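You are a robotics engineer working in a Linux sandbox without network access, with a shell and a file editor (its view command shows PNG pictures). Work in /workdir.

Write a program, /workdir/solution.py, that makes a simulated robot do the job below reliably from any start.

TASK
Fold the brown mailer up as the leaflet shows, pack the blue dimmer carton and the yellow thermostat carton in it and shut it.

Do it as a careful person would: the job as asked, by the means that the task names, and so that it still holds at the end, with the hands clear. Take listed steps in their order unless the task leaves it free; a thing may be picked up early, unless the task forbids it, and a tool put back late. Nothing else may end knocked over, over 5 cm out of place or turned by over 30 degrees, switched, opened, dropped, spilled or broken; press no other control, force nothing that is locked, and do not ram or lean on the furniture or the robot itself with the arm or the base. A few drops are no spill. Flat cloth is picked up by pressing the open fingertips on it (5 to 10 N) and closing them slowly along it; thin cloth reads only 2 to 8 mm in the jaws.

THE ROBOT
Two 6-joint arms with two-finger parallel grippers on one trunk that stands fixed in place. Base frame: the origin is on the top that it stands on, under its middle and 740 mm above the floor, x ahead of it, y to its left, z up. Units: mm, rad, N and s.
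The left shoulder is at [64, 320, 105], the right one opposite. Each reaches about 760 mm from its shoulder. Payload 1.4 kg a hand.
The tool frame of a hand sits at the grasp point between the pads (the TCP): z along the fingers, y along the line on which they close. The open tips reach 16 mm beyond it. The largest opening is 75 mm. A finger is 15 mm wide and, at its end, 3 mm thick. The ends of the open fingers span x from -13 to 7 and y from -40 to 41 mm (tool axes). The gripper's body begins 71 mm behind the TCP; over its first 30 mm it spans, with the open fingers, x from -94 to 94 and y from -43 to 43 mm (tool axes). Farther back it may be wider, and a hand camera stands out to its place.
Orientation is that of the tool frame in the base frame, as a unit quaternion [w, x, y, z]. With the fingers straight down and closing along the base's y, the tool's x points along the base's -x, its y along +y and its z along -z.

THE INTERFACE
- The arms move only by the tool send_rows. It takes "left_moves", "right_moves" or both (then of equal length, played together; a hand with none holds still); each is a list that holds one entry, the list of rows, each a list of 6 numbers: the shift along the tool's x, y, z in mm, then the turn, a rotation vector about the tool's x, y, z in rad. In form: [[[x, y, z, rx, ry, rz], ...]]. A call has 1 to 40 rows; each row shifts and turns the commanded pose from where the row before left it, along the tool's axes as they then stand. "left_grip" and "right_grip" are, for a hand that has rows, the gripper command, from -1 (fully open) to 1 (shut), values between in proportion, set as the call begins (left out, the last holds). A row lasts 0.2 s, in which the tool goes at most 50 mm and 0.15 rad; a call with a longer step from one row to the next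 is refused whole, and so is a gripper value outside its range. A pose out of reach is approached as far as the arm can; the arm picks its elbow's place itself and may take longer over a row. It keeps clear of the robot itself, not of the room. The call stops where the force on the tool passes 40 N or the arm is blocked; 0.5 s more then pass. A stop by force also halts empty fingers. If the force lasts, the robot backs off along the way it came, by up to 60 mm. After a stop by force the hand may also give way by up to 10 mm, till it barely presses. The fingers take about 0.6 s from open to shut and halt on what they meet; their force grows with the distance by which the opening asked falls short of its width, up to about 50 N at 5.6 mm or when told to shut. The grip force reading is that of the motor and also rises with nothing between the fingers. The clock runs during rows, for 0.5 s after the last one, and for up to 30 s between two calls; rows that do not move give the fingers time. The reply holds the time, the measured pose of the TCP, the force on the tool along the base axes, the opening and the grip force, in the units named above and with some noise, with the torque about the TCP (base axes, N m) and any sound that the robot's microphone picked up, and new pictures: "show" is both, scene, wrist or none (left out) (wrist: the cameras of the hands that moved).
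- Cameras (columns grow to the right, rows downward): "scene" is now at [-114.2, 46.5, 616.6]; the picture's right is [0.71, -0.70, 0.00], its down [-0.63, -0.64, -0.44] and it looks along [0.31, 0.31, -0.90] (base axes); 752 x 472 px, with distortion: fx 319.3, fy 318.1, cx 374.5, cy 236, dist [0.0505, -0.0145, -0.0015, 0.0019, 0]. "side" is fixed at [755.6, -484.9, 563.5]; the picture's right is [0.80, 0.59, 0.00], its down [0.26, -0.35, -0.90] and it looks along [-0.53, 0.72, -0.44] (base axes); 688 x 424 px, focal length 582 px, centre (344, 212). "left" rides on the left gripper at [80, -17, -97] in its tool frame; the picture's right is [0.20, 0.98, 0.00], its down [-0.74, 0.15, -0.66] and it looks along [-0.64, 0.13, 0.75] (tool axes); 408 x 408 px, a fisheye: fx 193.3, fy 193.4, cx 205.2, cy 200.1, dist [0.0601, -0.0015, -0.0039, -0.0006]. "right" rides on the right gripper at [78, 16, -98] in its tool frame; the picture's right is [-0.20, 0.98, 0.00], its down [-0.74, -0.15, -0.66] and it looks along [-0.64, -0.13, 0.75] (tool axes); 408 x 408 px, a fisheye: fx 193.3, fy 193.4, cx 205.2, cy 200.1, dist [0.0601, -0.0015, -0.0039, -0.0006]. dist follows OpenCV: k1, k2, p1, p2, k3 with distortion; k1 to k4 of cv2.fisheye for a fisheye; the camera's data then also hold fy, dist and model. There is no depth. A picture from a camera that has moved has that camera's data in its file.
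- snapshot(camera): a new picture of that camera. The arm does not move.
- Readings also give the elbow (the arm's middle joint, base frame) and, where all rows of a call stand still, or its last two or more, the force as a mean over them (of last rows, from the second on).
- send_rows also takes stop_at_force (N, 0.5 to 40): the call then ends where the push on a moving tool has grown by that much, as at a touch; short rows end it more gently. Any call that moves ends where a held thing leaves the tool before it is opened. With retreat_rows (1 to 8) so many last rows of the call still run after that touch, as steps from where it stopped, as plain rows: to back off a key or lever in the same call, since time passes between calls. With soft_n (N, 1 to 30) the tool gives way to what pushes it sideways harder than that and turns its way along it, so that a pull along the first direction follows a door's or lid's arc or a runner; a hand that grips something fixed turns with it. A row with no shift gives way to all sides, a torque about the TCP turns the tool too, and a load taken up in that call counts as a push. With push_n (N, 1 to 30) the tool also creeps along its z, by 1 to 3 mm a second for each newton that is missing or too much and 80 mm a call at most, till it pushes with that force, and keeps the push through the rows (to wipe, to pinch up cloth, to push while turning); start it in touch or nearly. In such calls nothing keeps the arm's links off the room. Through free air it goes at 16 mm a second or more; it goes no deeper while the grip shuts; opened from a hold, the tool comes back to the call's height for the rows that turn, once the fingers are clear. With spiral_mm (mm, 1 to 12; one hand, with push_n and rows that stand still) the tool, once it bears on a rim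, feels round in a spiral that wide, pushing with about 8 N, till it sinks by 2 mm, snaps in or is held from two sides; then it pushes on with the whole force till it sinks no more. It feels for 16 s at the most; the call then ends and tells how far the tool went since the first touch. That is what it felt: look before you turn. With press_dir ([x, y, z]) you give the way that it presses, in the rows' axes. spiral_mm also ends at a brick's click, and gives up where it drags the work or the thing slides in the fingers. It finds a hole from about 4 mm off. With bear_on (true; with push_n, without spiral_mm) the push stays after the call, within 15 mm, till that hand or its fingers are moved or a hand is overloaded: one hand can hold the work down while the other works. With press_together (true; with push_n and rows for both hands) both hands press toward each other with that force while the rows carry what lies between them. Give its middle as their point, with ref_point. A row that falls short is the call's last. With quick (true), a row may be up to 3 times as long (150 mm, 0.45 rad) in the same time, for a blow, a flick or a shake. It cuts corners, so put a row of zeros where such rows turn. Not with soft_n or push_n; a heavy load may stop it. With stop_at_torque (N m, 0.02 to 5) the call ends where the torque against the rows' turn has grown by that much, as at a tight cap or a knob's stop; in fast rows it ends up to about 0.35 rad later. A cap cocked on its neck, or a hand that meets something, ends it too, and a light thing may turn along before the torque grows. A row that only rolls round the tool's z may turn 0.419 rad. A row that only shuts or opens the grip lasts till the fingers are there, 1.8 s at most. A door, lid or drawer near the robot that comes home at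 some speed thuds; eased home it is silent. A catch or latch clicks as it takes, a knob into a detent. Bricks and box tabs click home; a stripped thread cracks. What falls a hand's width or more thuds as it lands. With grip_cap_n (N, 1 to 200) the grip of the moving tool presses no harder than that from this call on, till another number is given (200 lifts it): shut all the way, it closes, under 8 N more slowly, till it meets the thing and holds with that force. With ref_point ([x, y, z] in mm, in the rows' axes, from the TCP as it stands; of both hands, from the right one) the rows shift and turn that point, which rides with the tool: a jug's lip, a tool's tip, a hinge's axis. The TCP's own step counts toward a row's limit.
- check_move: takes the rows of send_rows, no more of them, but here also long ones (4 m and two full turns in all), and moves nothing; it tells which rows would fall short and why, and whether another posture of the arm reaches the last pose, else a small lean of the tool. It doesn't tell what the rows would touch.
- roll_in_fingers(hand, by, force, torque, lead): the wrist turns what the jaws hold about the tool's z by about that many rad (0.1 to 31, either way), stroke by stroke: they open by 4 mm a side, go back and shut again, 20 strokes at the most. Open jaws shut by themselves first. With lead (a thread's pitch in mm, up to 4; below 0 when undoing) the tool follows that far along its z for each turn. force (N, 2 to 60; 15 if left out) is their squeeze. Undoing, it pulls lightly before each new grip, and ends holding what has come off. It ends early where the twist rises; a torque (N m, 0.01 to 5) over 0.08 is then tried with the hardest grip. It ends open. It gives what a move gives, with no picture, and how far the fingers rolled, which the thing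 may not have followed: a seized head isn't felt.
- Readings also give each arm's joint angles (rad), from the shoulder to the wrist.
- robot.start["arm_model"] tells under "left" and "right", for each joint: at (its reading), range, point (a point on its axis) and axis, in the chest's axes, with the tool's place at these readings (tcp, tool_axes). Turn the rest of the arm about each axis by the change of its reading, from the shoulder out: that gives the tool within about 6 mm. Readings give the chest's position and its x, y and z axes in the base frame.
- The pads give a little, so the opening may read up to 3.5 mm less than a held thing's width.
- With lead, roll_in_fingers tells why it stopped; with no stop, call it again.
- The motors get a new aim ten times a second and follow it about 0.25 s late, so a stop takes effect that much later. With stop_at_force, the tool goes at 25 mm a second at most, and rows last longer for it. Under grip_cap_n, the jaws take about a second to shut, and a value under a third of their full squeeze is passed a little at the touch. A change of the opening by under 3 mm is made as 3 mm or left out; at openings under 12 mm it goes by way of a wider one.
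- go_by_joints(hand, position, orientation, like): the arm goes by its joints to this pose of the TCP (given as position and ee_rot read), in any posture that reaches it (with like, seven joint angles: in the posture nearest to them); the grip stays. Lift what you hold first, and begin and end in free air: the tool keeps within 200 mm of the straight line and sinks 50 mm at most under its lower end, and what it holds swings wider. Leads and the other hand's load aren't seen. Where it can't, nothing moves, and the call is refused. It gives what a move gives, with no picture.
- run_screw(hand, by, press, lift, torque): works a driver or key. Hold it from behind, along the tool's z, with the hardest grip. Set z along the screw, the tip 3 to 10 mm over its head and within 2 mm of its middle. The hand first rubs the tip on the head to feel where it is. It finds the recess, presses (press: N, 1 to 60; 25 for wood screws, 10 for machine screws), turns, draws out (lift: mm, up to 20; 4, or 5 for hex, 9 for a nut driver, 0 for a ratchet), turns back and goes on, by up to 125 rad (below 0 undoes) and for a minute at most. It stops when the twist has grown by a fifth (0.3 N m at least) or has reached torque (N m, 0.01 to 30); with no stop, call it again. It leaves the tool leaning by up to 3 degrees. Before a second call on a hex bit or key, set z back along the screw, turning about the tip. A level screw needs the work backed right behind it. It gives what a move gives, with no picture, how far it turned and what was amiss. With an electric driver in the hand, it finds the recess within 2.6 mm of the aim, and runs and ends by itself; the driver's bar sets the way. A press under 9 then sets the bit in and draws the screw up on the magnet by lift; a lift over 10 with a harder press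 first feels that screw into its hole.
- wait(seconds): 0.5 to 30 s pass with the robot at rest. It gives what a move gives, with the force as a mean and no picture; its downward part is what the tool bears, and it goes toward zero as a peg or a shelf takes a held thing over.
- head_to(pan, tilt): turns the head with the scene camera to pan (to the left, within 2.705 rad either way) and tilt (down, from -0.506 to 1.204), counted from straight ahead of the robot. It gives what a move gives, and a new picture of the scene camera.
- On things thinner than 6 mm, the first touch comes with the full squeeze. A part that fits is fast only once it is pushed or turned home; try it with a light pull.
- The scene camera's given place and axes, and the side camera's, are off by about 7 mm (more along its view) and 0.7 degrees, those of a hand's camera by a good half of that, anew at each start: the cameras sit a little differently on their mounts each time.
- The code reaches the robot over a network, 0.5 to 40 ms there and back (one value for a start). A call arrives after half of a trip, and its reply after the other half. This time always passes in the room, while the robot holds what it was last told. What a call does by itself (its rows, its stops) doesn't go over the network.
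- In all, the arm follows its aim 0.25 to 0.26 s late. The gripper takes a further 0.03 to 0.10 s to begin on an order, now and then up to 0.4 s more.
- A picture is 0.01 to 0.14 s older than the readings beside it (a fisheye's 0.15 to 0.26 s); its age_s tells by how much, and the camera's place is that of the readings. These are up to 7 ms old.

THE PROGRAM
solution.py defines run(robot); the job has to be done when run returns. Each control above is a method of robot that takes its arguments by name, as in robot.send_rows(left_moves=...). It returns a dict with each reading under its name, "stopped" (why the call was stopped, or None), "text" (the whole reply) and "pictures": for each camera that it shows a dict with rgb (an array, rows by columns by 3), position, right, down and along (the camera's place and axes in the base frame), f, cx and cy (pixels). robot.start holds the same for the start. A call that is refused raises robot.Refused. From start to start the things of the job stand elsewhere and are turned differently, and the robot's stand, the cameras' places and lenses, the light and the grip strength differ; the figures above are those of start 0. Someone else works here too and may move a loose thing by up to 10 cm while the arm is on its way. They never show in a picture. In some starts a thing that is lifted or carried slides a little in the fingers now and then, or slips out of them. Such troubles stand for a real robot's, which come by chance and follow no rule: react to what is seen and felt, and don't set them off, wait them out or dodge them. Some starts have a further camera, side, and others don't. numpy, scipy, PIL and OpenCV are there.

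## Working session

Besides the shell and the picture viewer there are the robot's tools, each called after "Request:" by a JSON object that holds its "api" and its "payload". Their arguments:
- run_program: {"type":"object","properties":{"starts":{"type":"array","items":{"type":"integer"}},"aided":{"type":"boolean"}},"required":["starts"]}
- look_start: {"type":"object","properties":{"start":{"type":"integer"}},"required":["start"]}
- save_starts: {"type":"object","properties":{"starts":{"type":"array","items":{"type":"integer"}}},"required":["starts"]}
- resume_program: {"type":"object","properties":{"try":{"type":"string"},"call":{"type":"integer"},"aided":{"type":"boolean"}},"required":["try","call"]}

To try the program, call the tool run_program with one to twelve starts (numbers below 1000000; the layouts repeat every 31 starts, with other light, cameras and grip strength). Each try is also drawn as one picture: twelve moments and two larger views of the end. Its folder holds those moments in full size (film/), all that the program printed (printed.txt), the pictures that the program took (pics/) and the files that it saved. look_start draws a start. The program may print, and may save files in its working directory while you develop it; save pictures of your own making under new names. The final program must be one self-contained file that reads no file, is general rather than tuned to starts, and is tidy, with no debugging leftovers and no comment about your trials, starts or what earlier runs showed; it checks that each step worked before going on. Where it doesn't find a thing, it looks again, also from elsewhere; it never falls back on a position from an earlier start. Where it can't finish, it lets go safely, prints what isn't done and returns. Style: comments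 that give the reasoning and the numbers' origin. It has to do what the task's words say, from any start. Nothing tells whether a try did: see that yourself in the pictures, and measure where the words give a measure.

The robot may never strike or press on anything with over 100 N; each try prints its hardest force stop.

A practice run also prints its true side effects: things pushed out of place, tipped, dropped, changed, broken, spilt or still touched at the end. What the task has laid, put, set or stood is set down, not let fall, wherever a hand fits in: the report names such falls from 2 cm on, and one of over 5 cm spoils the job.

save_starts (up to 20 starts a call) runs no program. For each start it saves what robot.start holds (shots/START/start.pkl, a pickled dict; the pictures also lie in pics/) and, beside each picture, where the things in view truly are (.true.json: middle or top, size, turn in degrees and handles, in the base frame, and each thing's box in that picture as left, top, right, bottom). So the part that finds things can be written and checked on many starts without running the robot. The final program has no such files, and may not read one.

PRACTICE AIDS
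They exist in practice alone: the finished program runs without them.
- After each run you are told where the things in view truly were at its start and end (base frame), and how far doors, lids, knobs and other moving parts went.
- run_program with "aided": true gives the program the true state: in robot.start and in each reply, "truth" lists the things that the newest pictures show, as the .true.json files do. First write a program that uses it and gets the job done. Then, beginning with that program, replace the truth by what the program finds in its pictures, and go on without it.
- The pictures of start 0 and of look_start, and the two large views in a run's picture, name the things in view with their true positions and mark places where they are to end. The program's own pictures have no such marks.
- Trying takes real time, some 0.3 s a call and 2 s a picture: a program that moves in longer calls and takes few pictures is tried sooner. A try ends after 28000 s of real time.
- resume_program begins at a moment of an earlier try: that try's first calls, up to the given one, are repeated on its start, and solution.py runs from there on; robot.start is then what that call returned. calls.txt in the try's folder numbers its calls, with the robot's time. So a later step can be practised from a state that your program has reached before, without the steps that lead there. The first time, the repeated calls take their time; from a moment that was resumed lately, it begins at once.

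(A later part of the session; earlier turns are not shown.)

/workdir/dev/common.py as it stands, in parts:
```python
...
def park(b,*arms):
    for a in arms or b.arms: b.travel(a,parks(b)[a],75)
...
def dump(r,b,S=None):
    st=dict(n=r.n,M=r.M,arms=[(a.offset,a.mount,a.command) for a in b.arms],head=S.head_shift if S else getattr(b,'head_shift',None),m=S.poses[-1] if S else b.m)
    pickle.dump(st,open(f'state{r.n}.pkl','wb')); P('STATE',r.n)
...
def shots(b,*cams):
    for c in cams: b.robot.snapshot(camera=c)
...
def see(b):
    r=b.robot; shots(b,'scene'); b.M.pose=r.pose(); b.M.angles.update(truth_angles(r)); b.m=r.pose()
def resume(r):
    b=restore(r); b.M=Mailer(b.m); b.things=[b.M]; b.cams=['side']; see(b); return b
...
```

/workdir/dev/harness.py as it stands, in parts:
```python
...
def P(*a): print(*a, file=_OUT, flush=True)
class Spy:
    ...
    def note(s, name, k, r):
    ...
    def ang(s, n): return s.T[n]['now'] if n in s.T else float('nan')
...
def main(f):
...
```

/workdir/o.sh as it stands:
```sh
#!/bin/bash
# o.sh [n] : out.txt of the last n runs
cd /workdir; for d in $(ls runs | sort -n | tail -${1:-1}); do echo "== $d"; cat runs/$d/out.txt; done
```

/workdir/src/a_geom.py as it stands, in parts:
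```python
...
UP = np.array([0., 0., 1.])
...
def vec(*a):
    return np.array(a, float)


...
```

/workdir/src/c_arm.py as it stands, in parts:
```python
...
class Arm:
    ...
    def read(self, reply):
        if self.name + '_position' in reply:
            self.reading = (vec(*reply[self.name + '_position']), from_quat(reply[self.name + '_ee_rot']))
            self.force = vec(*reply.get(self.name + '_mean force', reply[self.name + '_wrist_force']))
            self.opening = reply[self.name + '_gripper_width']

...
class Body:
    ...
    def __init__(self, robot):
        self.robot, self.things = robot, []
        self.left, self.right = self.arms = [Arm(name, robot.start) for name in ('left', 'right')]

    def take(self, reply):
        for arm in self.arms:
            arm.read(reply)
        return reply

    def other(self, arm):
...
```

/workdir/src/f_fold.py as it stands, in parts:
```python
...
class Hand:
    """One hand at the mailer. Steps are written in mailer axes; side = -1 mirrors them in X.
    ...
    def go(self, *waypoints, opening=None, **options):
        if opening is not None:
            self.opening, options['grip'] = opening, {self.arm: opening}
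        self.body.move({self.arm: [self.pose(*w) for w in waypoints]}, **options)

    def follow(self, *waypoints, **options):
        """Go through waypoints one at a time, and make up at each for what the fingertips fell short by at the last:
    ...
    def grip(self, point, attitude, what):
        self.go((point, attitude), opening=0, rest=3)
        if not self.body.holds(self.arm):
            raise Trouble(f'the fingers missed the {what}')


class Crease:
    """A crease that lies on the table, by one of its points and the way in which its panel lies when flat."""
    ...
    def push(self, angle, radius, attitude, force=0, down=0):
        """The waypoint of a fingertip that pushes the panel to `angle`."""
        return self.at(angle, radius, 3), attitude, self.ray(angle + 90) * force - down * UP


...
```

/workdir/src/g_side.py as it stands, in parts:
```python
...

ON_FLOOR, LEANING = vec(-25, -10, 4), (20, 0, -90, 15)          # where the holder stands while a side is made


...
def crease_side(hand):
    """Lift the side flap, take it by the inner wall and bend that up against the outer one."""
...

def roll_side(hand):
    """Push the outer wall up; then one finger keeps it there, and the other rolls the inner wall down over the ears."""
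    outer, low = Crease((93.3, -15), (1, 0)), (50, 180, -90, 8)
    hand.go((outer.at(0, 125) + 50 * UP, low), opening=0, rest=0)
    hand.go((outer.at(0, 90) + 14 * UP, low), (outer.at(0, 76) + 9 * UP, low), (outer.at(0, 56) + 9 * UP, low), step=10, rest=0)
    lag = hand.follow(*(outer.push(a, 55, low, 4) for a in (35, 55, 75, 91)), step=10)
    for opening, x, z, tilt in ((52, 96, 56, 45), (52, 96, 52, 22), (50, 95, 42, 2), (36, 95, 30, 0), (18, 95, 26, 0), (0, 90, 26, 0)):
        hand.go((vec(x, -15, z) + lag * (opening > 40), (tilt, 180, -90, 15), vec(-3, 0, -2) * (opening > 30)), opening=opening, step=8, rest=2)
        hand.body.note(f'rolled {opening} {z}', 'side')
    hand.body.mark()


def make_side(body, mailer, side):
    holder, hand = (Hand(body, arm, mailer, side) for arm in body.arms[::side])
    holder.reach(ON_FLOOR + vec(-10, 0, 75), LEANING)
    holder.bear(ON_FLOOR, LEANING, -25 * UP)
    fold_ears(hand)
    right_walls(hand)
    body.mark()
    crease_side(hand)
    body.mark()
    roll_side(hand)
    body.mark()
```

View /workdir/tmp/s.png

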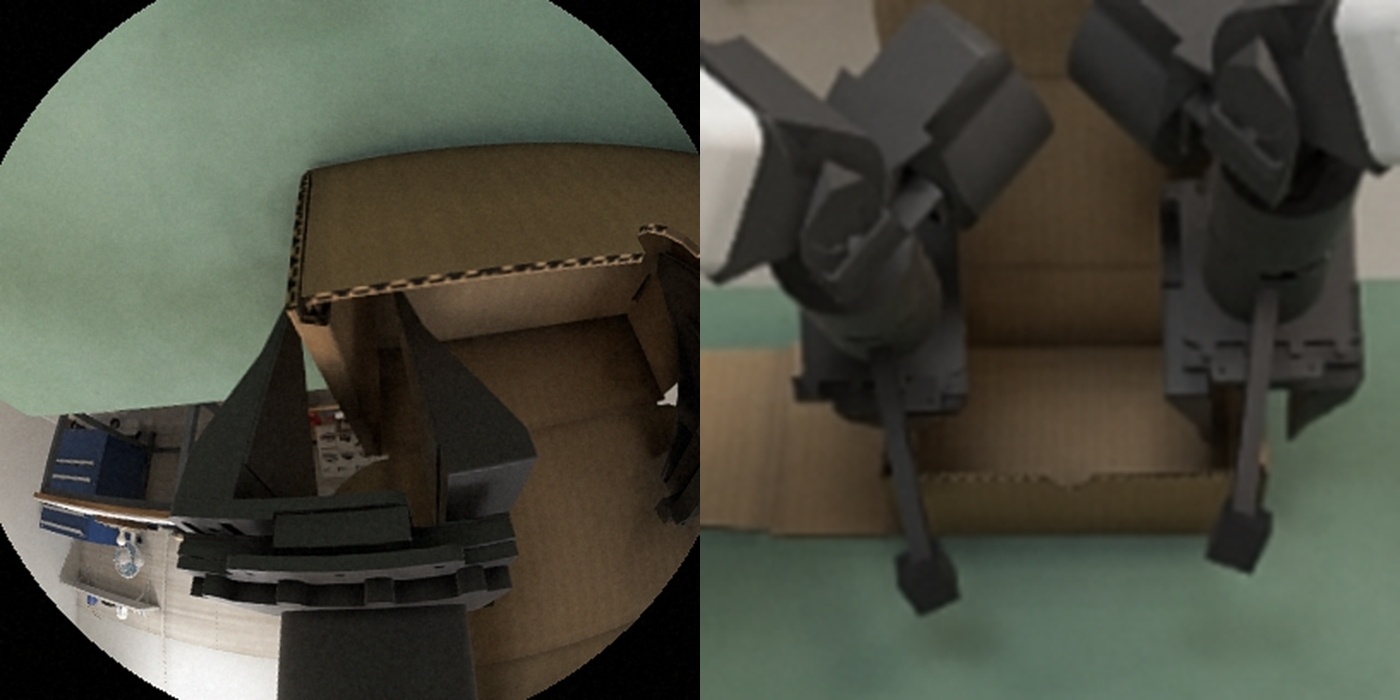

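```bash
cd /workdir; cat > dev/x8.py <<'E'
def ex(r):
    b=resume(r); L,R=b.arms; b.cams=[]; real=type(r._r).__name__!='Fake'; b.who='r'
    holder,hand=Hand(b,L,b.M,1),Hand(b,R,b.M,1)
    at=(0,None,-90,15)
    def fine():
        if real: P('   ',{k:(v['now'],v['pivot'][2]) for k,v in r.T.items() if k.startswith('right') or k.endswith('t wall') or k.endswith('k wall')})
    hand.go((vec(90,-15,12),at),opening=30,rest=2); b.note('low')
    hand.go((vec(90,-15,12),at),opening=0,rest=5); b.note('pinch'); fine()
    hand.go((vec(90,-15,12),at),opening=30,rest=3); b.note('open'); fine()
    hand.go((vec(90,-15,85),at),rest=0)
    hand.go((vec(90,-15,75),at),opening=0,rest=2)
    hand.go((vec(90,-15,66),at),(vec(90,-15,66),at,-20*UP),step=5,rest=2); b.note('top'); fine()
    hand.go((vec(90,-15,90),at)); b.note('up','right'); fine()
run=main(ex)
E
./b.sh x8 runs/053_start8/state285.pkl; python3 - <<'E'
import pickle
L=pickle.load(open('/workdir/runs/054_start8/log.pkl','rb'))
st=pickle.load(open('/workdir/runs/053_start8/state285.pkl','rb'))
c=L[-1]['cmd']; st['n']=299; st['arms']=[(c[n][1],c[n][2],c[n][0]) for n in('left','right')]
pickle.dump(st,open('/workdir/runs/054_start8/state299.pkl','wb'))
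E
./b.sh x8 runs/054_start8/state299.pkl; cat b.sh
```

```text
#!/bin/bash
# b.sh EXPERIMENT [state.pkl] : dev build
cd /workdir; cat src/*.py dev/harness.py dev/common.py > solution.py
[ -n "$2" ] && python3 -c "print('STATE='+repr(open('$2','rb').read()))" >> solution.py
cat dev/$1.py >> solution.py; python3 -m py_compile solution.py
```

Request:
{"api": "resume_program", "payload": {"try": "054_start8", "call": 299, "aided": true}}

```text
start 8: the program ran to its end; ended at 451 s after 14 calls; force stops 0; side effects: spares box left front ear is still touched; spares box left back ear is still touched; picture: runs/055_start8/film.png
truly, at the start (base frame, mm): brown mailer middle [219.0, 135.0, 2.0], turned 94.0 degrees; blue dimmer carton middle [252.0, 468.0, 19.0], turned 48.0 degrees; brown mailer inside top [215.0, 135.0, 3.0], turned 94.0 degrees; yellow thermostat carton middle [185.0, 528.0, 17.0], turned 48.0 degrees; order board middle [220.0, 497.0, 4.0], turned 48.0 degrees; brown mailer left inner wall middle [233.0, -59.0, 2.0], turned to 0.0 degrees (shut 90.0, open 0.0); brown mailer left wall top middle [230.0, -25.0, 2.0], turned to 0.0 degrees (shut 90.0, open 0.0); brown mailer left front ear middle [316.0, 25.0, 2.0], turned to -0.0 degrees (shut 90.0, open 0.0); brown mailer left outer wall middle [228.0, 10.0, 2.0], turned to -0.0 degrees (shut 90.0, open 0.0); brown mailer right inner wall middle [205.0, 328.0, 2.0], turned to 0.0 degrees (shut 90.0, open 0.0); brown mailer right wall top middle [207.0, 294.0, 2.0], turned to 0.0 degrees (shut 90.0, open 0.0); brown mailer left back ear middle [138.0, 12.0, 2.0], turned to 0.0 degrees (shut 90.0, open 0.0); brown mailer right back ear middle [122.0, 244.0, 2.0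], turned to 0.0 degrees (shut 90.0, open 0.0); brown mailer right outer wall middle [210.0, 259.0, 2.0], turned to -0.0 degrees (shut 90.0, open 0.0)
truly, at the end (base frame, mm): brown mailer middle [298.0, 7.0, 2.0], turned -91.0 degrees; blue dimmer carton middle [252.0, 468.0, 19.0], turned 48.0 degrees; brown mailer inside top [302.0, 7.0, 3.0], turned -91.0 degrees; yellow thermostat carton middle [185.0, 528.0, 17.0], turned 48.0 degrees; brown mailer left front ear middle [266.0, 95.0, 33.0], turned to 94.5 degrees (shut 90.0, open 0.0); brown mailer left back ear middle [334.0, 94.0, 33.0], turned to 94.0 degrees (shut 90.0, open 0.0); brown mailer right inner wall middle [296.0, -95.0, 65.0], turned to 64.0 degrees (shut 90.0, open 0.0); brown mailer left outer wall middle [300.0, 132.0, 2.0], turned to 0.7 degrees (shut 90.0, open 0.0); brown mailer right wall top middle [295.0, -126.0, 54.0], turned to 50.8 degrees (shut 90.0, open 0.0); brown mailer right front ear middle [262.0, -85.0, 33.0], turned to 84.9 degrees (shut 90.0, open 0.0); brown mailer left wall top middle [301.0, 167.0, 2.0], turned to 0.2 degrees (shut 90.0, open 0.0); brown mailer right outer wall middle [295.0, -107.0, 26.0], turned to 50.3 degrees (shut 90.0, open 0.0); brown mailer right lid wing middle [361.0, -100.0, 123.0], turned to 1.7 degrees (shut 90.0, open 0.0); brown mailer front wall middle [238.0, 8.0, 33.0], turned to 87.7 degrees (shut 90.0, open 0.0); brown mailer back wall middle [359.0, 5.0, 33.0], turned to 86.6 degrees (shut 90.0, open 0.0); brown mailer left inner wall middle [302.0, 201.0, 3.0], turned to -0.0 degrees (shut 90.0, open 0.0)
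truly, parts that move: brown mailer left inner wall turns from 90 (shut) to 0 (open) degrees: 0 at the start, 0 to 0 on the way, -0 at the end; brown mailer left wall top turns from 90 (shut) to 0 (open) degrees: 0 at the start, 0 to 0.2 on the way, 0.2 at the end; brown mailer left front ear turns from 90 (shut) to 0 (open) degrees: -0 at the start, -0 to 94.9 on the way, 94.5 at the end; brown mailer left outer wall turns from 90 (shut) to 0 (open) degrees: -0 at the start, -0 to 0.8 on the way, 0.7 at the end; brown mailer right inner wall turns from 90 (shut) to 0 (open) degrees: 0 at the start, 0 to 108.6 on the way, 64 at the end; brown mailer right wall top turns from 90 (shut) to 0 (open) degrees: 0 at the start, 0 to 77.2 on the way, 50.8 at the end; brown mailer left back ear turns from 90 (shut) to 0 (open) degrees: 0 at the start, 0 to 94.5 on the way, 94 at the end; brown mailer right back ear turns from 90 (shut) to 0 (open) degrees: 0 at the start, 0 to 0 on the way, 0 at the end
```

```bash
cd /workdir; ./o.sh | sed 's/| M.*t0/|/' | cut -c1-300
```

```text
== 055_start8
302 low: r [ 88.4 -13.7   9.9] e[-1.6  1.3 -2.1] F[1.3 0.4 1.9] w30 | bw=87 fw=88 lbe=94 lfe=95 rfe=90 riw=107 row=90 rwt=70
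304 pinch: r [ 87.6 -13.6   9.6] e[-1.4  1.4 -2.4] F[0.1 0.6 0.8] w8 | bw=87 fw=88 lbe=94 lfe=94 rfe=90 riw=109 row=90 rwt=72
    {'right front ear': (89.6, 34.0), 'right outer wall': (90.1, 2.0), 'right inner wall': (108.6, 67.0), 'right wall top': (71.6, 65.0), 'front wall': (87.6, 2.0), 'back wall': (86.6, 2.0)}
306 open: r [ 87.5 -13.4   9.8] e[-1.5  1.6 -2.2] F[-0.3  0.3  0.7] w30 | bw=87 fw=88 lbe=94 lfe=94 rfe=89 riw=93 row=89 rwt=77
    {'right front ear': (89.4, 34.0), 'right outer wall': (89.1, 2.0), 'right inner wall': (92.8, 66.0), 'right wall top': (77.2, 65.0), 'front wall': (87.6, 2.0), 'back wall': (86.6, 2.0)}
310 top: r [ 85.3 -15.2  67.1] e[-26.5  23.9  36.2] F[ 0.1 -0.4 21.8] w0 | bw=87 fw=88 lbe=94 lfe=94 rfe=85 riw=69 rlw=2 row=52 rwt=50
    {'right inner wall': (68.9, 58.0), 'right front ear': (85.1, 34.0), 'right wall top': (50.5, 51.0), 'right outer wall': (51.7, 2.0), 'right lid wing': (1.7, 120.0), 'front wall': (87.7, 2.0), 'back wall': (86.6, 2.0)}
313 up: r [ 84.9 -14.3  85.5] e[-3.1  0.7 -4.5] F[ 2.7 -0.8 -0.8] w0 | bw=87 fw=88 lbe=94 lfe=94 rfe=85 riw=64 rlw=2 row=50 rwt=51
    {'right inner wall': (64.0, 57.0), 'right wall top': (50.8, 50.0), 'right front ear': (84.9, 34.0), 'right outer wall': (50.3, 2.0), 'right lid wing': (1.7, 120.0), 'front wall': (87.7, 2.0), 'back wall': (86.6, 2.0)}
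calls 313 t 451.4 cpu 0
```

```bash
cd /workdir
cat > dev/x8.py <<'E'
def ex(r):
    b=resume(r); L,R=b.arms; b.cams=[]; real=type(r._r).__name__!='Fake'; b.who='r'
    holder,hand=Hand(b,L,b.M,1),Hand(b,R,b.M,1)
    at=(0,None,-90,15)
    def fine(t):
        b.note(t)
        if real: P('   ',[r.ang(k) for k in ('right outer wall','right wall top','right inner wall','front wall','back wall')])
    hand.go((vec(90,-15,19),at),opening=30,rest=2)
    hand.go((vec(90,-15,19),at),opening=0,rest=5); fine('pinch')
    hand.go((vec(90,-15,19),at),opening=0,rest=3,grip_cap_n=7); fine('light')
    for z in (10,4,-2):
        hand.go((vec(90,-15,z),at),step=3,rest=2); fine('down')
    hand.go((vec(90,-15,10),at),opening=30,rest=3,grip_cap_n=200); fine('open')
    b.mark()
    hand.go((vec(90,-15,85),at),rest=0)
    hand.go((vec(90,-15,75),at),opening=0,rest=2)
    hand.go((vec(90,-15,66),at),(vec(90,-15,66),at,-15*UP),step=5,rest=2); fine('top')
    hand.go((vec(90,-15,90),at)); fine('up'); b.mark()
run=main(ex)
E
./b.sh x8 runs/054_start8/state299.pkl
```

```text
(no output)
```

Request:
{"api": "resume_program", "payload": {"try": "054_start8", "call": 299, "aided": true}}

```text
start 8: the program ran to its end; ended at 457 s after 22 calls; force stops 0; side effects: spares box left front ear is still touched; spares box left back ear is still touched; picture: runs/056_start8/film.png
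truly, at the start (base frame, mm): brown mailer middle [219.0, 135.0, 2.0], turned 94.0 degrees; blue dimmer carton middle [252.0, 468.0, 19.0], turned 48.0 degrees; brown mailer inside top [215.0, 135.0, 3.0], turned 94.0 degrees; yellow thermostat carton middle [185.0, 528.0, 17.0], turned 48.0 degrees; order board middle [220.0, 497.0, 4.0], turned 48.0 degrees; brown mailer left inner wall middle [233.0, -59.0, 2.0], turned to 0.0 degrees (shut 90.0, open 0.0); brown mailer left wall top middle [230.0, -25.0, 2.0], turned to 0.0 degrees (shut 90.0, open 0.0); brown mailer left front ear middle [316.0, 25.0, 2.0], turned to -0.0 degrees (shut 90.0, open 0.0); brown mailer left outer wall middle [228.0, 10.0, 2.0], turned to -0.0 degrees (shut 90.0, open 0.0); brown mailer right inner wall middle [205.0, 328.0, 2.0], turned to 0.0 degrees (shut 90.0, open 0.0); brown mailer right wall top middle [207.0, 294.0, 2.0], turned to 0.0 degrees (shut 90.0, open 0.0); brown mailer left back ear middle [138.0, 12.0, 2.0], turned to 0.0 degrees (shut 90.0, open 0.0); brown mailer right back ear middle [122.0, 244.0, 2.0], turned to 0.0 degrees (shut 90.0, open 0.0); brown mailer right outer wall middle [210.0, 259.0, 2.0], turned to -0.0 degrees (shut 90.0, open 0.0)
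truly, at the end (base frame, mm): brown mailer middle [298.0, 8.0, 2.0], turned -91.0 degrees; blue dimmer carton middle [252.0, 468.0, 19.0], turned 48.0 degrees; brown mailer inside top [302.0, 8.0, 3.0], turned -91.0 degrees; yellow thermostat carton middle [185.0, 528.0, 17.0], turned 48.0 degrees; brown mailer left front ear middle [266.0, 96.0, 33.0], turned to 94.8 degrees (shut 90.0, open 0.0); brown mailer left back ear middle [334.0, 95.0, 33.0], turned to 94.2 degrees (shut 90.0, open 0.0); brown mailer right wall top middle [296.0, -82.0, 65.0], turned to 86.2 degrees (shut 90.0, open 0.0); brown mailer left outer wall middle [300.0, 133.0, 2.0], turned to 0.7 degrees (shut 90.0, open 0.0); brown mailer right inner wall middle [297.0, -78.0, 34.0], turned to 93.1 degrees (shut 90.0, open 0.0); brown mailer right outer wall middle [296.0, -86.0, 33.0], turned to 89.5 degrees (shut 90.0, open 0.0); brown mailer left wall top middle [301.0, 168.0, 2.0], turned to 0.2 degrees (shut 90.0, open 0.0); brown mailer right lid wing middle [362.0, -98.0, 122.0], turned to 1.7 degrees (shut 90.0, open 0.0); brown mailer front wall middle [238.0, 9.0, 33.0], turned to 87.8 degrees (shut 90.0, open 0.0); brown mailer back wall middle [359.0, 7.0, 33.0], turned to 86.7 degrees (shut 90.0, open 0.0); brown mailer left inner wall middle [301.0, 202.0, 3.0], turned to -0.0 degrees (shut 90.0, open 0.0); brown mailer left lid wing middle [366.0, 112.0, 122.0], turned to -0.4 degrees (shut 90.0, open 0.0)
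truly, parts that move: brown mailer left inner wall turns from 90 (shut) to 0 (open) degrees: 0 at the start, 0 to 0 on the way, -0 at the end; brown mailer left wall top turns from 90 (shut) to 0 (open) degrees: 0 at the start, 0 to 0.2 on the way, 0.2 at the end; brown mailer left front ear turns from 90 (shut) to 0 (open) degrees: -0 at the start, -0 to 94.8 on the way, 94.8 at the end; brown mailer left outer wall turns from 90 (shut) to 0 (open) degrees: -0 at the start, -0 to 0.8 on the way, 0.7 at the end; brown mailer right inner wall turns from 90 (shut) to 0 (open) degrees: 0 at the start, 0 to 107.9 on the way, 93.1 at the end; brown mailer right wall top turns from 90 (shut) to 0 (open) degrees: 0 at the start, 0 to 86.2 on the way, 86.2 at the end; brown mailer left back ear turns from 90 (shut) to 0 (open) degrees: 0 at the start, 0 to 94.2 on the way, 94.2 at the end; brown mailer right back ear turns from 90 (shut) to 0 (open) degrees: 0 at the start, 0 to 0 on the way, 0 at the end
```

```bash
cd /workdir; ./o.sh | sed 's/| .*//' | cut -c1-300
```

```text
== 056_start8
303 pinch: r [ 87.7 -13.3  16.6] e[-1.3  1.7 -2.4] F[0.3 0.4 0.9] w8 
    [90.0, 72.3, 107.9, 87.6, 86.6]
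305 light: r [ 87.7 -13.3  16.6] e[-1.3  1.7 -2.4] F[0.3 0.1 0.5] w9 
    [90.0, 72.4, 107.7, 87.6, 86.6]
307 down: r [ 87.4 -13.5  15.8] e[-1.6  1.5  5.8] F[-0.7  1.4  7.2] w9 
    [90.0, 72.8, 107.4, 87.7, 86.6]
  ~~ call 308 : heard: click, click
309 down: r [ 87.2 -13.3  14.6] e[-1.8  1.8 10.6] F[-1.   0.5 11.7] w9 
    [90.0, 79.9, 100.4, 87.7, 86.6]
311 down: r [ 87.4 -12.1   8. ] e[-1.6  2.9 10. ] F[ 0.7 -0.6  9.1] w9 
    [90.0, 80.9, 99.5, 87.7, 86.6]
313 open: r [ 88.9 -14.7   8.1] e[-0.1  0.3 -1.9] F[ 3.4 -2.4 -0.9] w30 
    [89.6, 80.7, 98.6, 87.7, 86.6]
STATE 314
318 top: r [ 87.2 -14.3  67.9] e[-20.4  18.5  28.8] F[-0.5  0.  17.5] w0 
    [90.4, 86.2, 94.2, 87.8, 86.7]
320 up: r [ 87.5 -13.7  87.7] e[-2.5  1.3 -2.3] F[ 1.7 -1.3 -1.4] w0 
    [89.5, 86.2, 93.1, 87.8, 86.7]
STATE 321
calls 321 t 457.1 cpu 0
```

```bash
cd /workdir
python3 - <<'E'
import pickle
L=pickle.load(open('/workdir/runs/056_start8/log.pkl','rb'))
for e in L:
    if e['n']==308: print({k:v for k,v in e['reply'].items() if 'hear' in k or 'sound' in k}, list(e['reply'].keys()))
E
cat src/a_geom.py | sed -n 1,140p; cat tmp/dry.py
```

```text
{'heard': 'click, click'} ['stopped', 'text', 't', 'left_position', 'left_ee_rot', 'left_wrist_force', 'left_mean force', 'left_moment', 'left_gripper_width', 'left_gripper_force', 'left_joint angles', 'left_elbow', 'right_position', 'right_ee_rot', 'right_wrist_force', 'right_mean force', 'right_moment', 'right_gripper_width', 'right_gripper_force', 'right_joint angles', 'right_elbow', "right joints allow a turn about the tool's z of", 'chest position', 'chest axes', 'head pan, tilt', 'heard', 'truth', 'pictures']
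import cv2
import numpy as np
from scipy.ndimage import map_coordinates
from scipy.optimize import least_squares
from scipy.spatial.distance import cdist

RAD = np.pi / 180
UP = np.array([0., 0., 1.])


class Trouble(Exception):
    """A step could not be done; the text says which."""


# ------------------------------------------------------------------ geometry

def vec(*a):
    return np.array(a, float)


def unit(v):
    return np.asarray(v, float) / np.linalg.norm(v)


def rot(w):
    return cv2.Rodrigues(np.array(w, float))[0]


def rot_z(a):
    return rot([0, 0, a])


def rotvec(R):
    v = vec(R[2, 1] - R[1, 2], R[0, 2] - R[2, 0], R[1, 0] - R[0, 1]) / 2
    s, c = np.linalg.norm(v), (np.trace(R) - 1) / 2
    if c < -.9:
        return cv2.Rodrigues(R)[0][:, 0]
    return v * (np.arctan2(s, c) / s if s > 1e-9 else 1)


def from_quat(q):
    v = np.array(q[1:], float)
    return rot(unit(v) * 2 * np.arctan2(np.linalg.norm(v), q[0]))


def wrap(a):
    return (a + np.pi) % (2 * np.pi) - np.pi


def sind(a):
    return np.sin(np.asarray(a) * RAD)


def cosd(a):
    return np.cos(np.asarray(a) * RAD)


def tool(tilt, toward, camera):
    """Tool axes: the fingers lean by `tilt` from straight down so that their tips lead in the
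    direction `toward`; the camera side (tool x) faces `camera`. All three are in degrees."""
    upright = rot_z(camera * RAD) @ np.diag([1., -1., -1.])
    return rot(vec(sind(toward), -cosd(toward), 0) * tilt * RAD) @ upright


# ------------------------------------------------------------------ the arms' kinematics
# Link lengths and ranges are those of robot.start["arm_model"]. The wrist axes are such that
# the inverse has a closed form, so every row can be checked before it is sent.

JOINT_LOW = vec(-2.583, -1.536, .035, -1.536, -1.536, -2.059)
JOINT_HIGH = vec(3.019, 2.059, 3.054, 1.536, 1.536, 2.059)
JOINT_STIFFNESS = vec(80, 80, 80, 10, 10, 10) * 1e3      # N mm per rad, from sag under known pushes
WRIST_TO_TCP = vec(44, 0, 166.3)
TIP = vec(0, 0, 16)                      # middle of the fingertips, in tool axes


def forward(q, shoulder):
    a, b, c = np.cumsum(q[1:4])
    r = 20 + 264 * np.sin(a) + 245 * np.sin(b) - 60 * np.cos(b) + 74 * np.sin(c)
    z = 264 * np.cos(a) + 245 * np.cos(b) + 60 * np.sin(b) + 74 * np.cos(c)
    R = rot_z(q[0]) @ rot([0, c, 0]) @ rot([q[4], 0, 0]) @ rot_z(q[5])
    return shoulder + vec(r * np.cos(q[0]), r * np.sin(q[0]), z) + R @ WRIST_TO_TCP, R


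def inverse(p, R, shoulder):
    """Joint angles for a TCP pose, and how far the arm is from being stretched out (100 mm as one)."""
    w = p - R @ WRIST_TO_TCP - shoulder
    q1 = np.arctan2(w[1], w[0])
    m = rot_z(-q1) @ R
    c = np.arctan2(m[0, 2], m[2, 2]) % (2 * np.pi)
    r, z = np.hypot(w[0], w[1]) - 20 - 74 * np.sin(c), w[2] - 74 * np.cos(c)
    fore, d = np.hypot(245, 60), np.hypot(r, z)
    e = np.arccos(np.clip((d * d - 264 ** 2 - fore ** 2) / (2 * 264 * fore), -1, 1))
    a = np.arctan2(r, z) - np.arctan2(fore * np.sin(e), 264 + fore * np.cos(e))
    q3 = e + np.arctan2(60, 245)
    q = vec(q1, a, q3, c - a - q3, -np.arcsin(np.clip(m[1, 2], -1, 1)), np.arctan2(m[1, 0], m[1, 1]))
    return q, (510 - d) / 100


def to_segment(points, a, b):
    u = np.clip((points - a) @ (b - a) / ((b - a) @ (b - a)), 0, 1)
    return np.linalg.norm(points - a - u[:, None] * (b - a), axis=1)


# Balls round the hand's camera, rack ends, fingertips and wrist (tool axes, radius); their sizes and
# those of the robot's foot, upper arm and mast are fitted to what check_move refuses.
HAND_BALLS = vec([88, 0, -108, 20], [17, 0, -112, 20], [-79, 50, -72, 15], [-79, -50, -72, 15], [0, 35, -15, 24],
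                 [0, -35, -15, 24], [-60, 0, -157, 40])


def body_gap(q, shoulder):
    """How far (mm) the hand is from its own arm and from the head's mast."""
    p, R = forward(q, shoulder)
    balls, out = HAND_BALLS[:, :3] @ R.T + p, vec(np.cos(q[0]), np.sin(q[0]), 0)
    pivot = shoulder + 20 * out
    elbow = pivot + 264 * (np.sin(q[1]) * out + np.cos(q[1]) * UP)
    rods = ((shoulder - 105 * UP, pivot, 54), (pivot, elbow, 45), (vec(25, 0, 0), vec(-181, 0, 612), 35))
    return min((to_segment(balls, a, b) - HAND_BALLS[:, 3]).min() - radius for a, b, radius in rods)


def arm_balls(q, shoulder, opening):
    """Balls (x, y, z, radius) that wrap the whole arm: fingers, the plate that they run on, motor, camera, links."""
    p, R = forward(q, shoulder)
    w, camera = opening / 2, -17 * np.sign(shoulder[1])
    half = vec([0, w + 1, 9, 7], [-7, w + 3, -8, 12], [-14, w + 5, -32, 18], [-10, w + 8, -56, 18], [-48, w + 5, -50, 16],
               [-80, 33, -82, 18], [-44, 33, -84, 18], [-8, 33, -84, 18], [-78, 10, -72, 18])
    hand = np.vstack([np.stack([half, half * [1, -1, 1, 1]], 1).reshape(-1, 4), [-44, 0, -120, 32], [-44, 0, -162, 34],
                      [10, camera * .4, -118, 12], [35, camera * .6, -114, 12], [60, camera * .8, -110, 12],
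                      [86, camera, -104, 17]])
    out = vec(np.cos(q[0]), np.sin(q[0]), 0)
    upper, fore, last = (np.sin(a) * out + np.cos(a) * UP for a in np.cumsum(q[1:4]))
    wrist = p - R @ WRIST_TO_TCP
    links = [wrist - 74 * last - u * fore for u in np.linspace(0, 245, 8)] + [wrist + 58 * np.cross(last, np.cross(UP, out))]
    links += [shoulder + 20 * out + u * upper for u in np.linspace(0, 264, 7)]
    return np.vstack([np.c_[hand[:, :3] @ R.T + p, hand[:, 3]], np.c_[links, np.repeat([36, 45], [9, 7])]])


def gap_between(a, b):
    return (cdist(a[:, :3], b[:, :3]) - a[:, 3:] - b[:, 3]).min()


# dry run against an ideal robot: checks code, reach and row limits. dry.py START [x y yaw]
import sys,pickle,json,glob,os,numpy as np
sys.path.insert(0,'/workdir'); os.chdir('/workdir/tmp')
import solution as S
from scipy.spatial.transform import Rotation as Rot
class Fake:
    class Refused(Exception): pass
    def __init__(s,st):
        s.start=pickle.load(open(f'../shots/{st}/start.pkl','rb')); s.start['truth']=json.load(open(f'../shots/{st}/pics/000_scene.true.json'))['things']
        if len(sys.argv)>2:
            m=[t for t in s.start['truth'] if t['name']=='brown mailer'][0]; m['centre'][:2]=map(float,sys.argv[2:4]); m['yaw']=float(sys.argv[4])
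        s.cur=dict(s.start); s.cur['stopped']=None; s.cur['text']=''; s.track=[]
    def send_rows(s,**k):
        for h in('left','right'):
            if h+'_moves' in k:
                p=np.array(s.cur[h+'_position'],float);R=S.from_quat(s.cur[h+'_ee_rot']); assert len(k[h+'_moves'][0])<=40
                if h+'_grip' in k: s.cur[h+'_gripper_width']=37.5*(1-k[h+'_grip'])
                for r in k[h+'_moves'][0]:
                    assert np.linalg.norm(r[:3])<=50 and np.linalg.norm(r[3:])<=.15,r
                    p=p+R@r[:3];R=R@S.rot(r[3:])
                q=Rot.from_matrix(R).as_quat(); s.cur[h+'_position']=list(p); s.cur[h+'_ee_rot']=[q[3],*q[:3]]
        return dict(s.cur)
    def __getattr__(s,n): return lambda **k:dict(s.cur)
F=Fake(int(sys.argv[1]))
if hasattr(S,"STATE"):
    st=pickle.loads(S.STATE)
    for h,(o,m,c) in zip(("left","right"),st["arms"]):
        q=Rot.from_matrix(c[1]).as_quat()
        for d in (F.cur,F.start): d[h+"_position"]=list(c[0]); d[h+"_ee_rot"]=[q[3],*q[:3]]
S.Arm.loaded=lambda s,p,f:p
S.Body.holds=lambda *a,**k:True
S.run(F)
#S.run(Fake(int(sys.argv[1])))
t=open('out.txt').read().split('\n'); print('\n'.join(t[-int(os.environ.get('N',8)):]))
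```

```bash
cd /workdir; python3 - <<'E'
s=open('src/g_side.py').read()
i=s.index('def roll_side'); 
s=s[:i]+'''def roll_side(hand):
    """Push the outer wall up; then one finger keeps it there, and the other rolls the inner wall down over the ears."""
    outer, low = Crease((93.3, -15), (1, 0)), (50, 180, -90, 8)
    hand.go((outer.at(0, 125) + 50 * UP, low), opening=0, rest=0)
    hand.go((outer.at(0, 90) + 14 * UP, low), (outer.at(0, 76) + 9 * UP, low), (outer.at(0, 56) + 9 * UP, low), step=10, rest=0)
    lag = hand.follow(*(outer.push(a, 55, low, 4) for a in (35, 55, 75, 91)), step=10)
    for opening, x, z, tilt in ((52, 96, 56, 45), (52, 96, 52, 22), (50, 95, 42, 2), (36, 95, 30, 0), (24, 92, 16, 0)):
        hand.go((vec(x, -15, z) + lag * (opening > 40), (tilt, 180, -90, 15), vec(-3, 0, -2) * (opening > 30)), opening=opening, step=8, rest=2)
        hand.body.note(f'rolled {opening} {z}')
    # A hard pinch brings the tabs over their slots, but jams the inner wall; a light one, stroked down, draws them in.
    clicks = hand.body.clicks
    for _ in range(3):
        hand.go((vec(90, -15, 18), ASTRIDE), opening=0, rest=5)
        hand.body.note('pinched')
        hand.go((vec(90, -15, 18), ASTRIDE), opening=0, rest=3, grip_cap_n=7)
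        hand.go((vec(90, -15, -2), ASTRIDE), step=3, rest=2)
        hand.body.note('stroked')
        hand.go((vec(90, -15, 12), ASTRIDE), opening=16, rest=2, grip_cap_n=200)
        if hand.body.clicks > clicks:
            break
    hand.go((vec(90, -15, 85), ASTRIDE), opening=30, rest=0)
    hand.go((vec(90, -15, 75), ASTRIDE), opening=0, rest=2)
    hand.go((vec(90, -15, 66), ASTRIDE), (vec(90, -15, 66), ASTRIDE, -15 * UP), step=5, rest=2)
    hand.go((vec(90, -15, 90), ASTRIDE))
    hand.body.note('pressed')
'''
s=s.replace("ON_FLOOR, LEANING = vec(-25, -10, 4), (20, 0, -90, 15)          # where the holder stands while a side is made","ON_FLOOR, LEANING = vec(-25, -10, 4), (20, 0, -90, 15)          # where the holder stands while a side is made\nASTRIDE = (0, None, -90, 15)                                    # a finger on either side of a side wall")
open('src/g_side.py','w').write(s)
s=open('src/c_arm.py').read()
s=s.replace("self.robot, self.things = robot, []","self.robot, self.things, self.clicks = robot, [], 0")
s=s.replace("""            arm.read(reply)
        return reply""","""            arm.read(reply)
        self.clicks += (reply.get('heard') or '').count('click')
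        return reply""")
open('src/c_arm.py','w').write(s)
E
cat > dev/x8.py <<'E'
def ex(r):
    b=resume(r); L,R=b.arms; b.cams=[]; real=type(r._r).__name__!='Fake'; b.who='l'
    l1,r1=Hand(b,L,b.M,1),Hand(b,R,b.M,1)
    across=(0,None,-90,24)
    r1.go((vec(90,-15,90),ASTRIDE),opening=40)
    r1.go((vec(90,-15,35),ASTRIDE),step=15); r1.grip(vec(90,-15,35),ASTRIDE,'wall')
    r1.go((vec(90,-15,35),ASTRIDE,-22*UP))
    l1.go((vec(-95,4,12),across),opening=40,rest=2,grip_cap_n=200); l1.go((vec(-98,4,90),across)); b.note('ears free')
    see(b)
    hand=Hand(b,L,b.M,-1); hand.opening=40
    hand.go((vec(150,-12,90),(4,180,-90,3)),opening=0)
    crease_side(hand); b.mark()
    roll_side(hand)
    r1.go((vec(90,-15,35),ASTRIDE)); r1.go((vec(90,-15,35),ASTRIDE),opening=30,rest=2); r1.go((vec(90,-15,90),ASTRIDE))
    park(b); b.mark(); shots(b,'side')
run=main(ex)
E
./b.sh x8 runs/056_start8/state321.pkl; N=3 python3 tmp/dry.py 8 298 8 -91
```

```text
STATE 408
calls 409 t 0.0 cpu 0
```

Request:
{"api": "resume_program", "payload": {"try": "056_start8", "call": 321, "aided": true}}

```text
start 8: the program ran to its end; ended at 554 s after 89 calls; force stops 0; side effects: none; picture: runs/057_start8/film.png
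truly, at the start (base frame, mm): brown mailer middle [219.0, 135.0, 2.0], turned 94.0 degrees; blue dimmer carton middle [252.0, 468.0, 19.0], turned 48.0 degrees; brown mailer inside top [215.0, 135.0, 3.0], turned 94.0 degrees; yellow thermostat carton middle [185.0, 528.0, 17.0], turned 48.0 degrees; order board middle [220.0, 497.0, 4.0], turned 48.0 degrees; brown mailer left inner wall middle [233.0, -59.0, 2.0], turned to 0.0 degrees (shut 90.0, open 0.0); brown mailer left wall top middle [230.0, -25.0, 2.0], turned to 0.0 degrees (shut 90.0, open 0.0); brown mailer left front ear middle [316.0, 25.0, 2.0], turned to -0.0 degrees (shut 90.0, open 0.0); brown mailer left outer wall middle [228.0, 10.0, 2.0], turned to -0.0 degrees (shut 90.0, open 0.0); brown mailer right inner wall middle [205.0, 328.0, 2.0], turned to 0.0 degrees (shut 90.0, open 0.0); brown mailer right wall top middle [207.0, 294.0, 2.0], turned to 0.0 degrees (shut 90.0, open 0.0); brown mailer left back ear middle [138.0, 12.0, 2.0], turned to 0.0 degrees (shut 90.0, open 0.0); brown mailer right back ear middle [122.0, 244.0, 2.0], turned to 0.0 degrees (shut 90.0, open 0.0); brown mailer right outer wall middle [210.0, 259.0, 2.0], turned to -0.0 degrees (shut 90.0, open 0.0)
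truly, at the end (base frame, mm): brown mailer middle [307.0, -43.0, 2.0], turned -84.0 degrees; blue dimmer carton middle [252.0, 468.0, 19.0], turned 48.0 degrees; brown mailer inside top [311.0, -42.0, 3.0], turned -84.0 degrees; yellow thermostat carton middle [185.0, 528.0, 17.0], turned 48.0 degrees; order board middle [220.0, 497.0, 4.0], turned 48.0 degrees; brown mailer right front ear middle [282.0, -136.0, 33.0], turned to 89.5 degrees (shut 90.0, open 0.0); brown mailer right wall top middle [316.0, -132.0, 65.0], turned to 90.0 degrees (shut 90.0, open 0.0); brown mailer right outer wall middle [316.0, -136.0, 33.0], turned to 89.5 degrees (shut 90.0, open 0.0); brown mailer right inner wall middle [316.0, -129.0, 34.0], turned to 89.4 degrees (shut 90.0, open 0.0); brown mailer right lid wing middle [382.0, -141.0, 123.0], turned to 1.9 degrees (shut 90.0, open 0.0); brown mailer left inner wall middle [295.0, 90.0, 87.0], turned to 28.8 degrees (shut 90.0, open 0.0); brown mailer left wall top middle [294.0, 92.0, 53.0], turned to 16.4 degrees (shut 90.0, open 0.0); brown mailer left outer wall middle [296.0, 70.0, 26.0], turned to 50.5 degrees (shut 90.0, open 0.0); brown mailer left lid wing middle [363.0, 69.0, 122.0], turned to -1.3 degrees (shut 90.0, open 0.0); brown mailer front wall middle [248.0, -48.0, 33.0], turned to 88.1 degrees (shut 90.0, open 0.0); brown mailer left front ear middle [265.0, 46.0, 33.0], turned to 85.2 degrees (shut 90.0, open 0.0)
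truly, parts that move: brown mailer left inner wall turns from 90 (shut) to 0 (open) degrees: 0 at the start, 0 to 60.9 on the way, 28.8 at the end; brown mailer left wall top turns from 90 (shut) to 0 (open) degrees: 0 at the start, 0 to 35.1 on the way, 16.4 at the end; brown mailer left front ear turns from 90 (shut) to 0 (open) degrees: -0 at the start, -0 to 108.4 on the way, 85.2 at the end; brown mailer left outer wall turns from 90 (shut) to 0 (open) degrees: -0 at the start, -0.1 to 90.9 on the way, 50.5 at the end; brown mailer right inner wall turns from 90 (shut) to 0 (open) degrees: 0 at the start, 0 to 107.9 on the way, 89.4 at the end; brown mailer right wall top turns from 90 (shut) to 0 (open) degrees: 0 at the start, 0 to 94.1 on the way, 90 at the end; brown mailer left back ear turns from 90 (shut) to 0 (open) degrees: 0 at the start, 0 to 99.4 on the way, 84.7 at the end; brown mailer right back ear turns from 90 (shut) to 0 (open) degrees: 0 at the start, 0 to 0 on the way, 0 at the end
```

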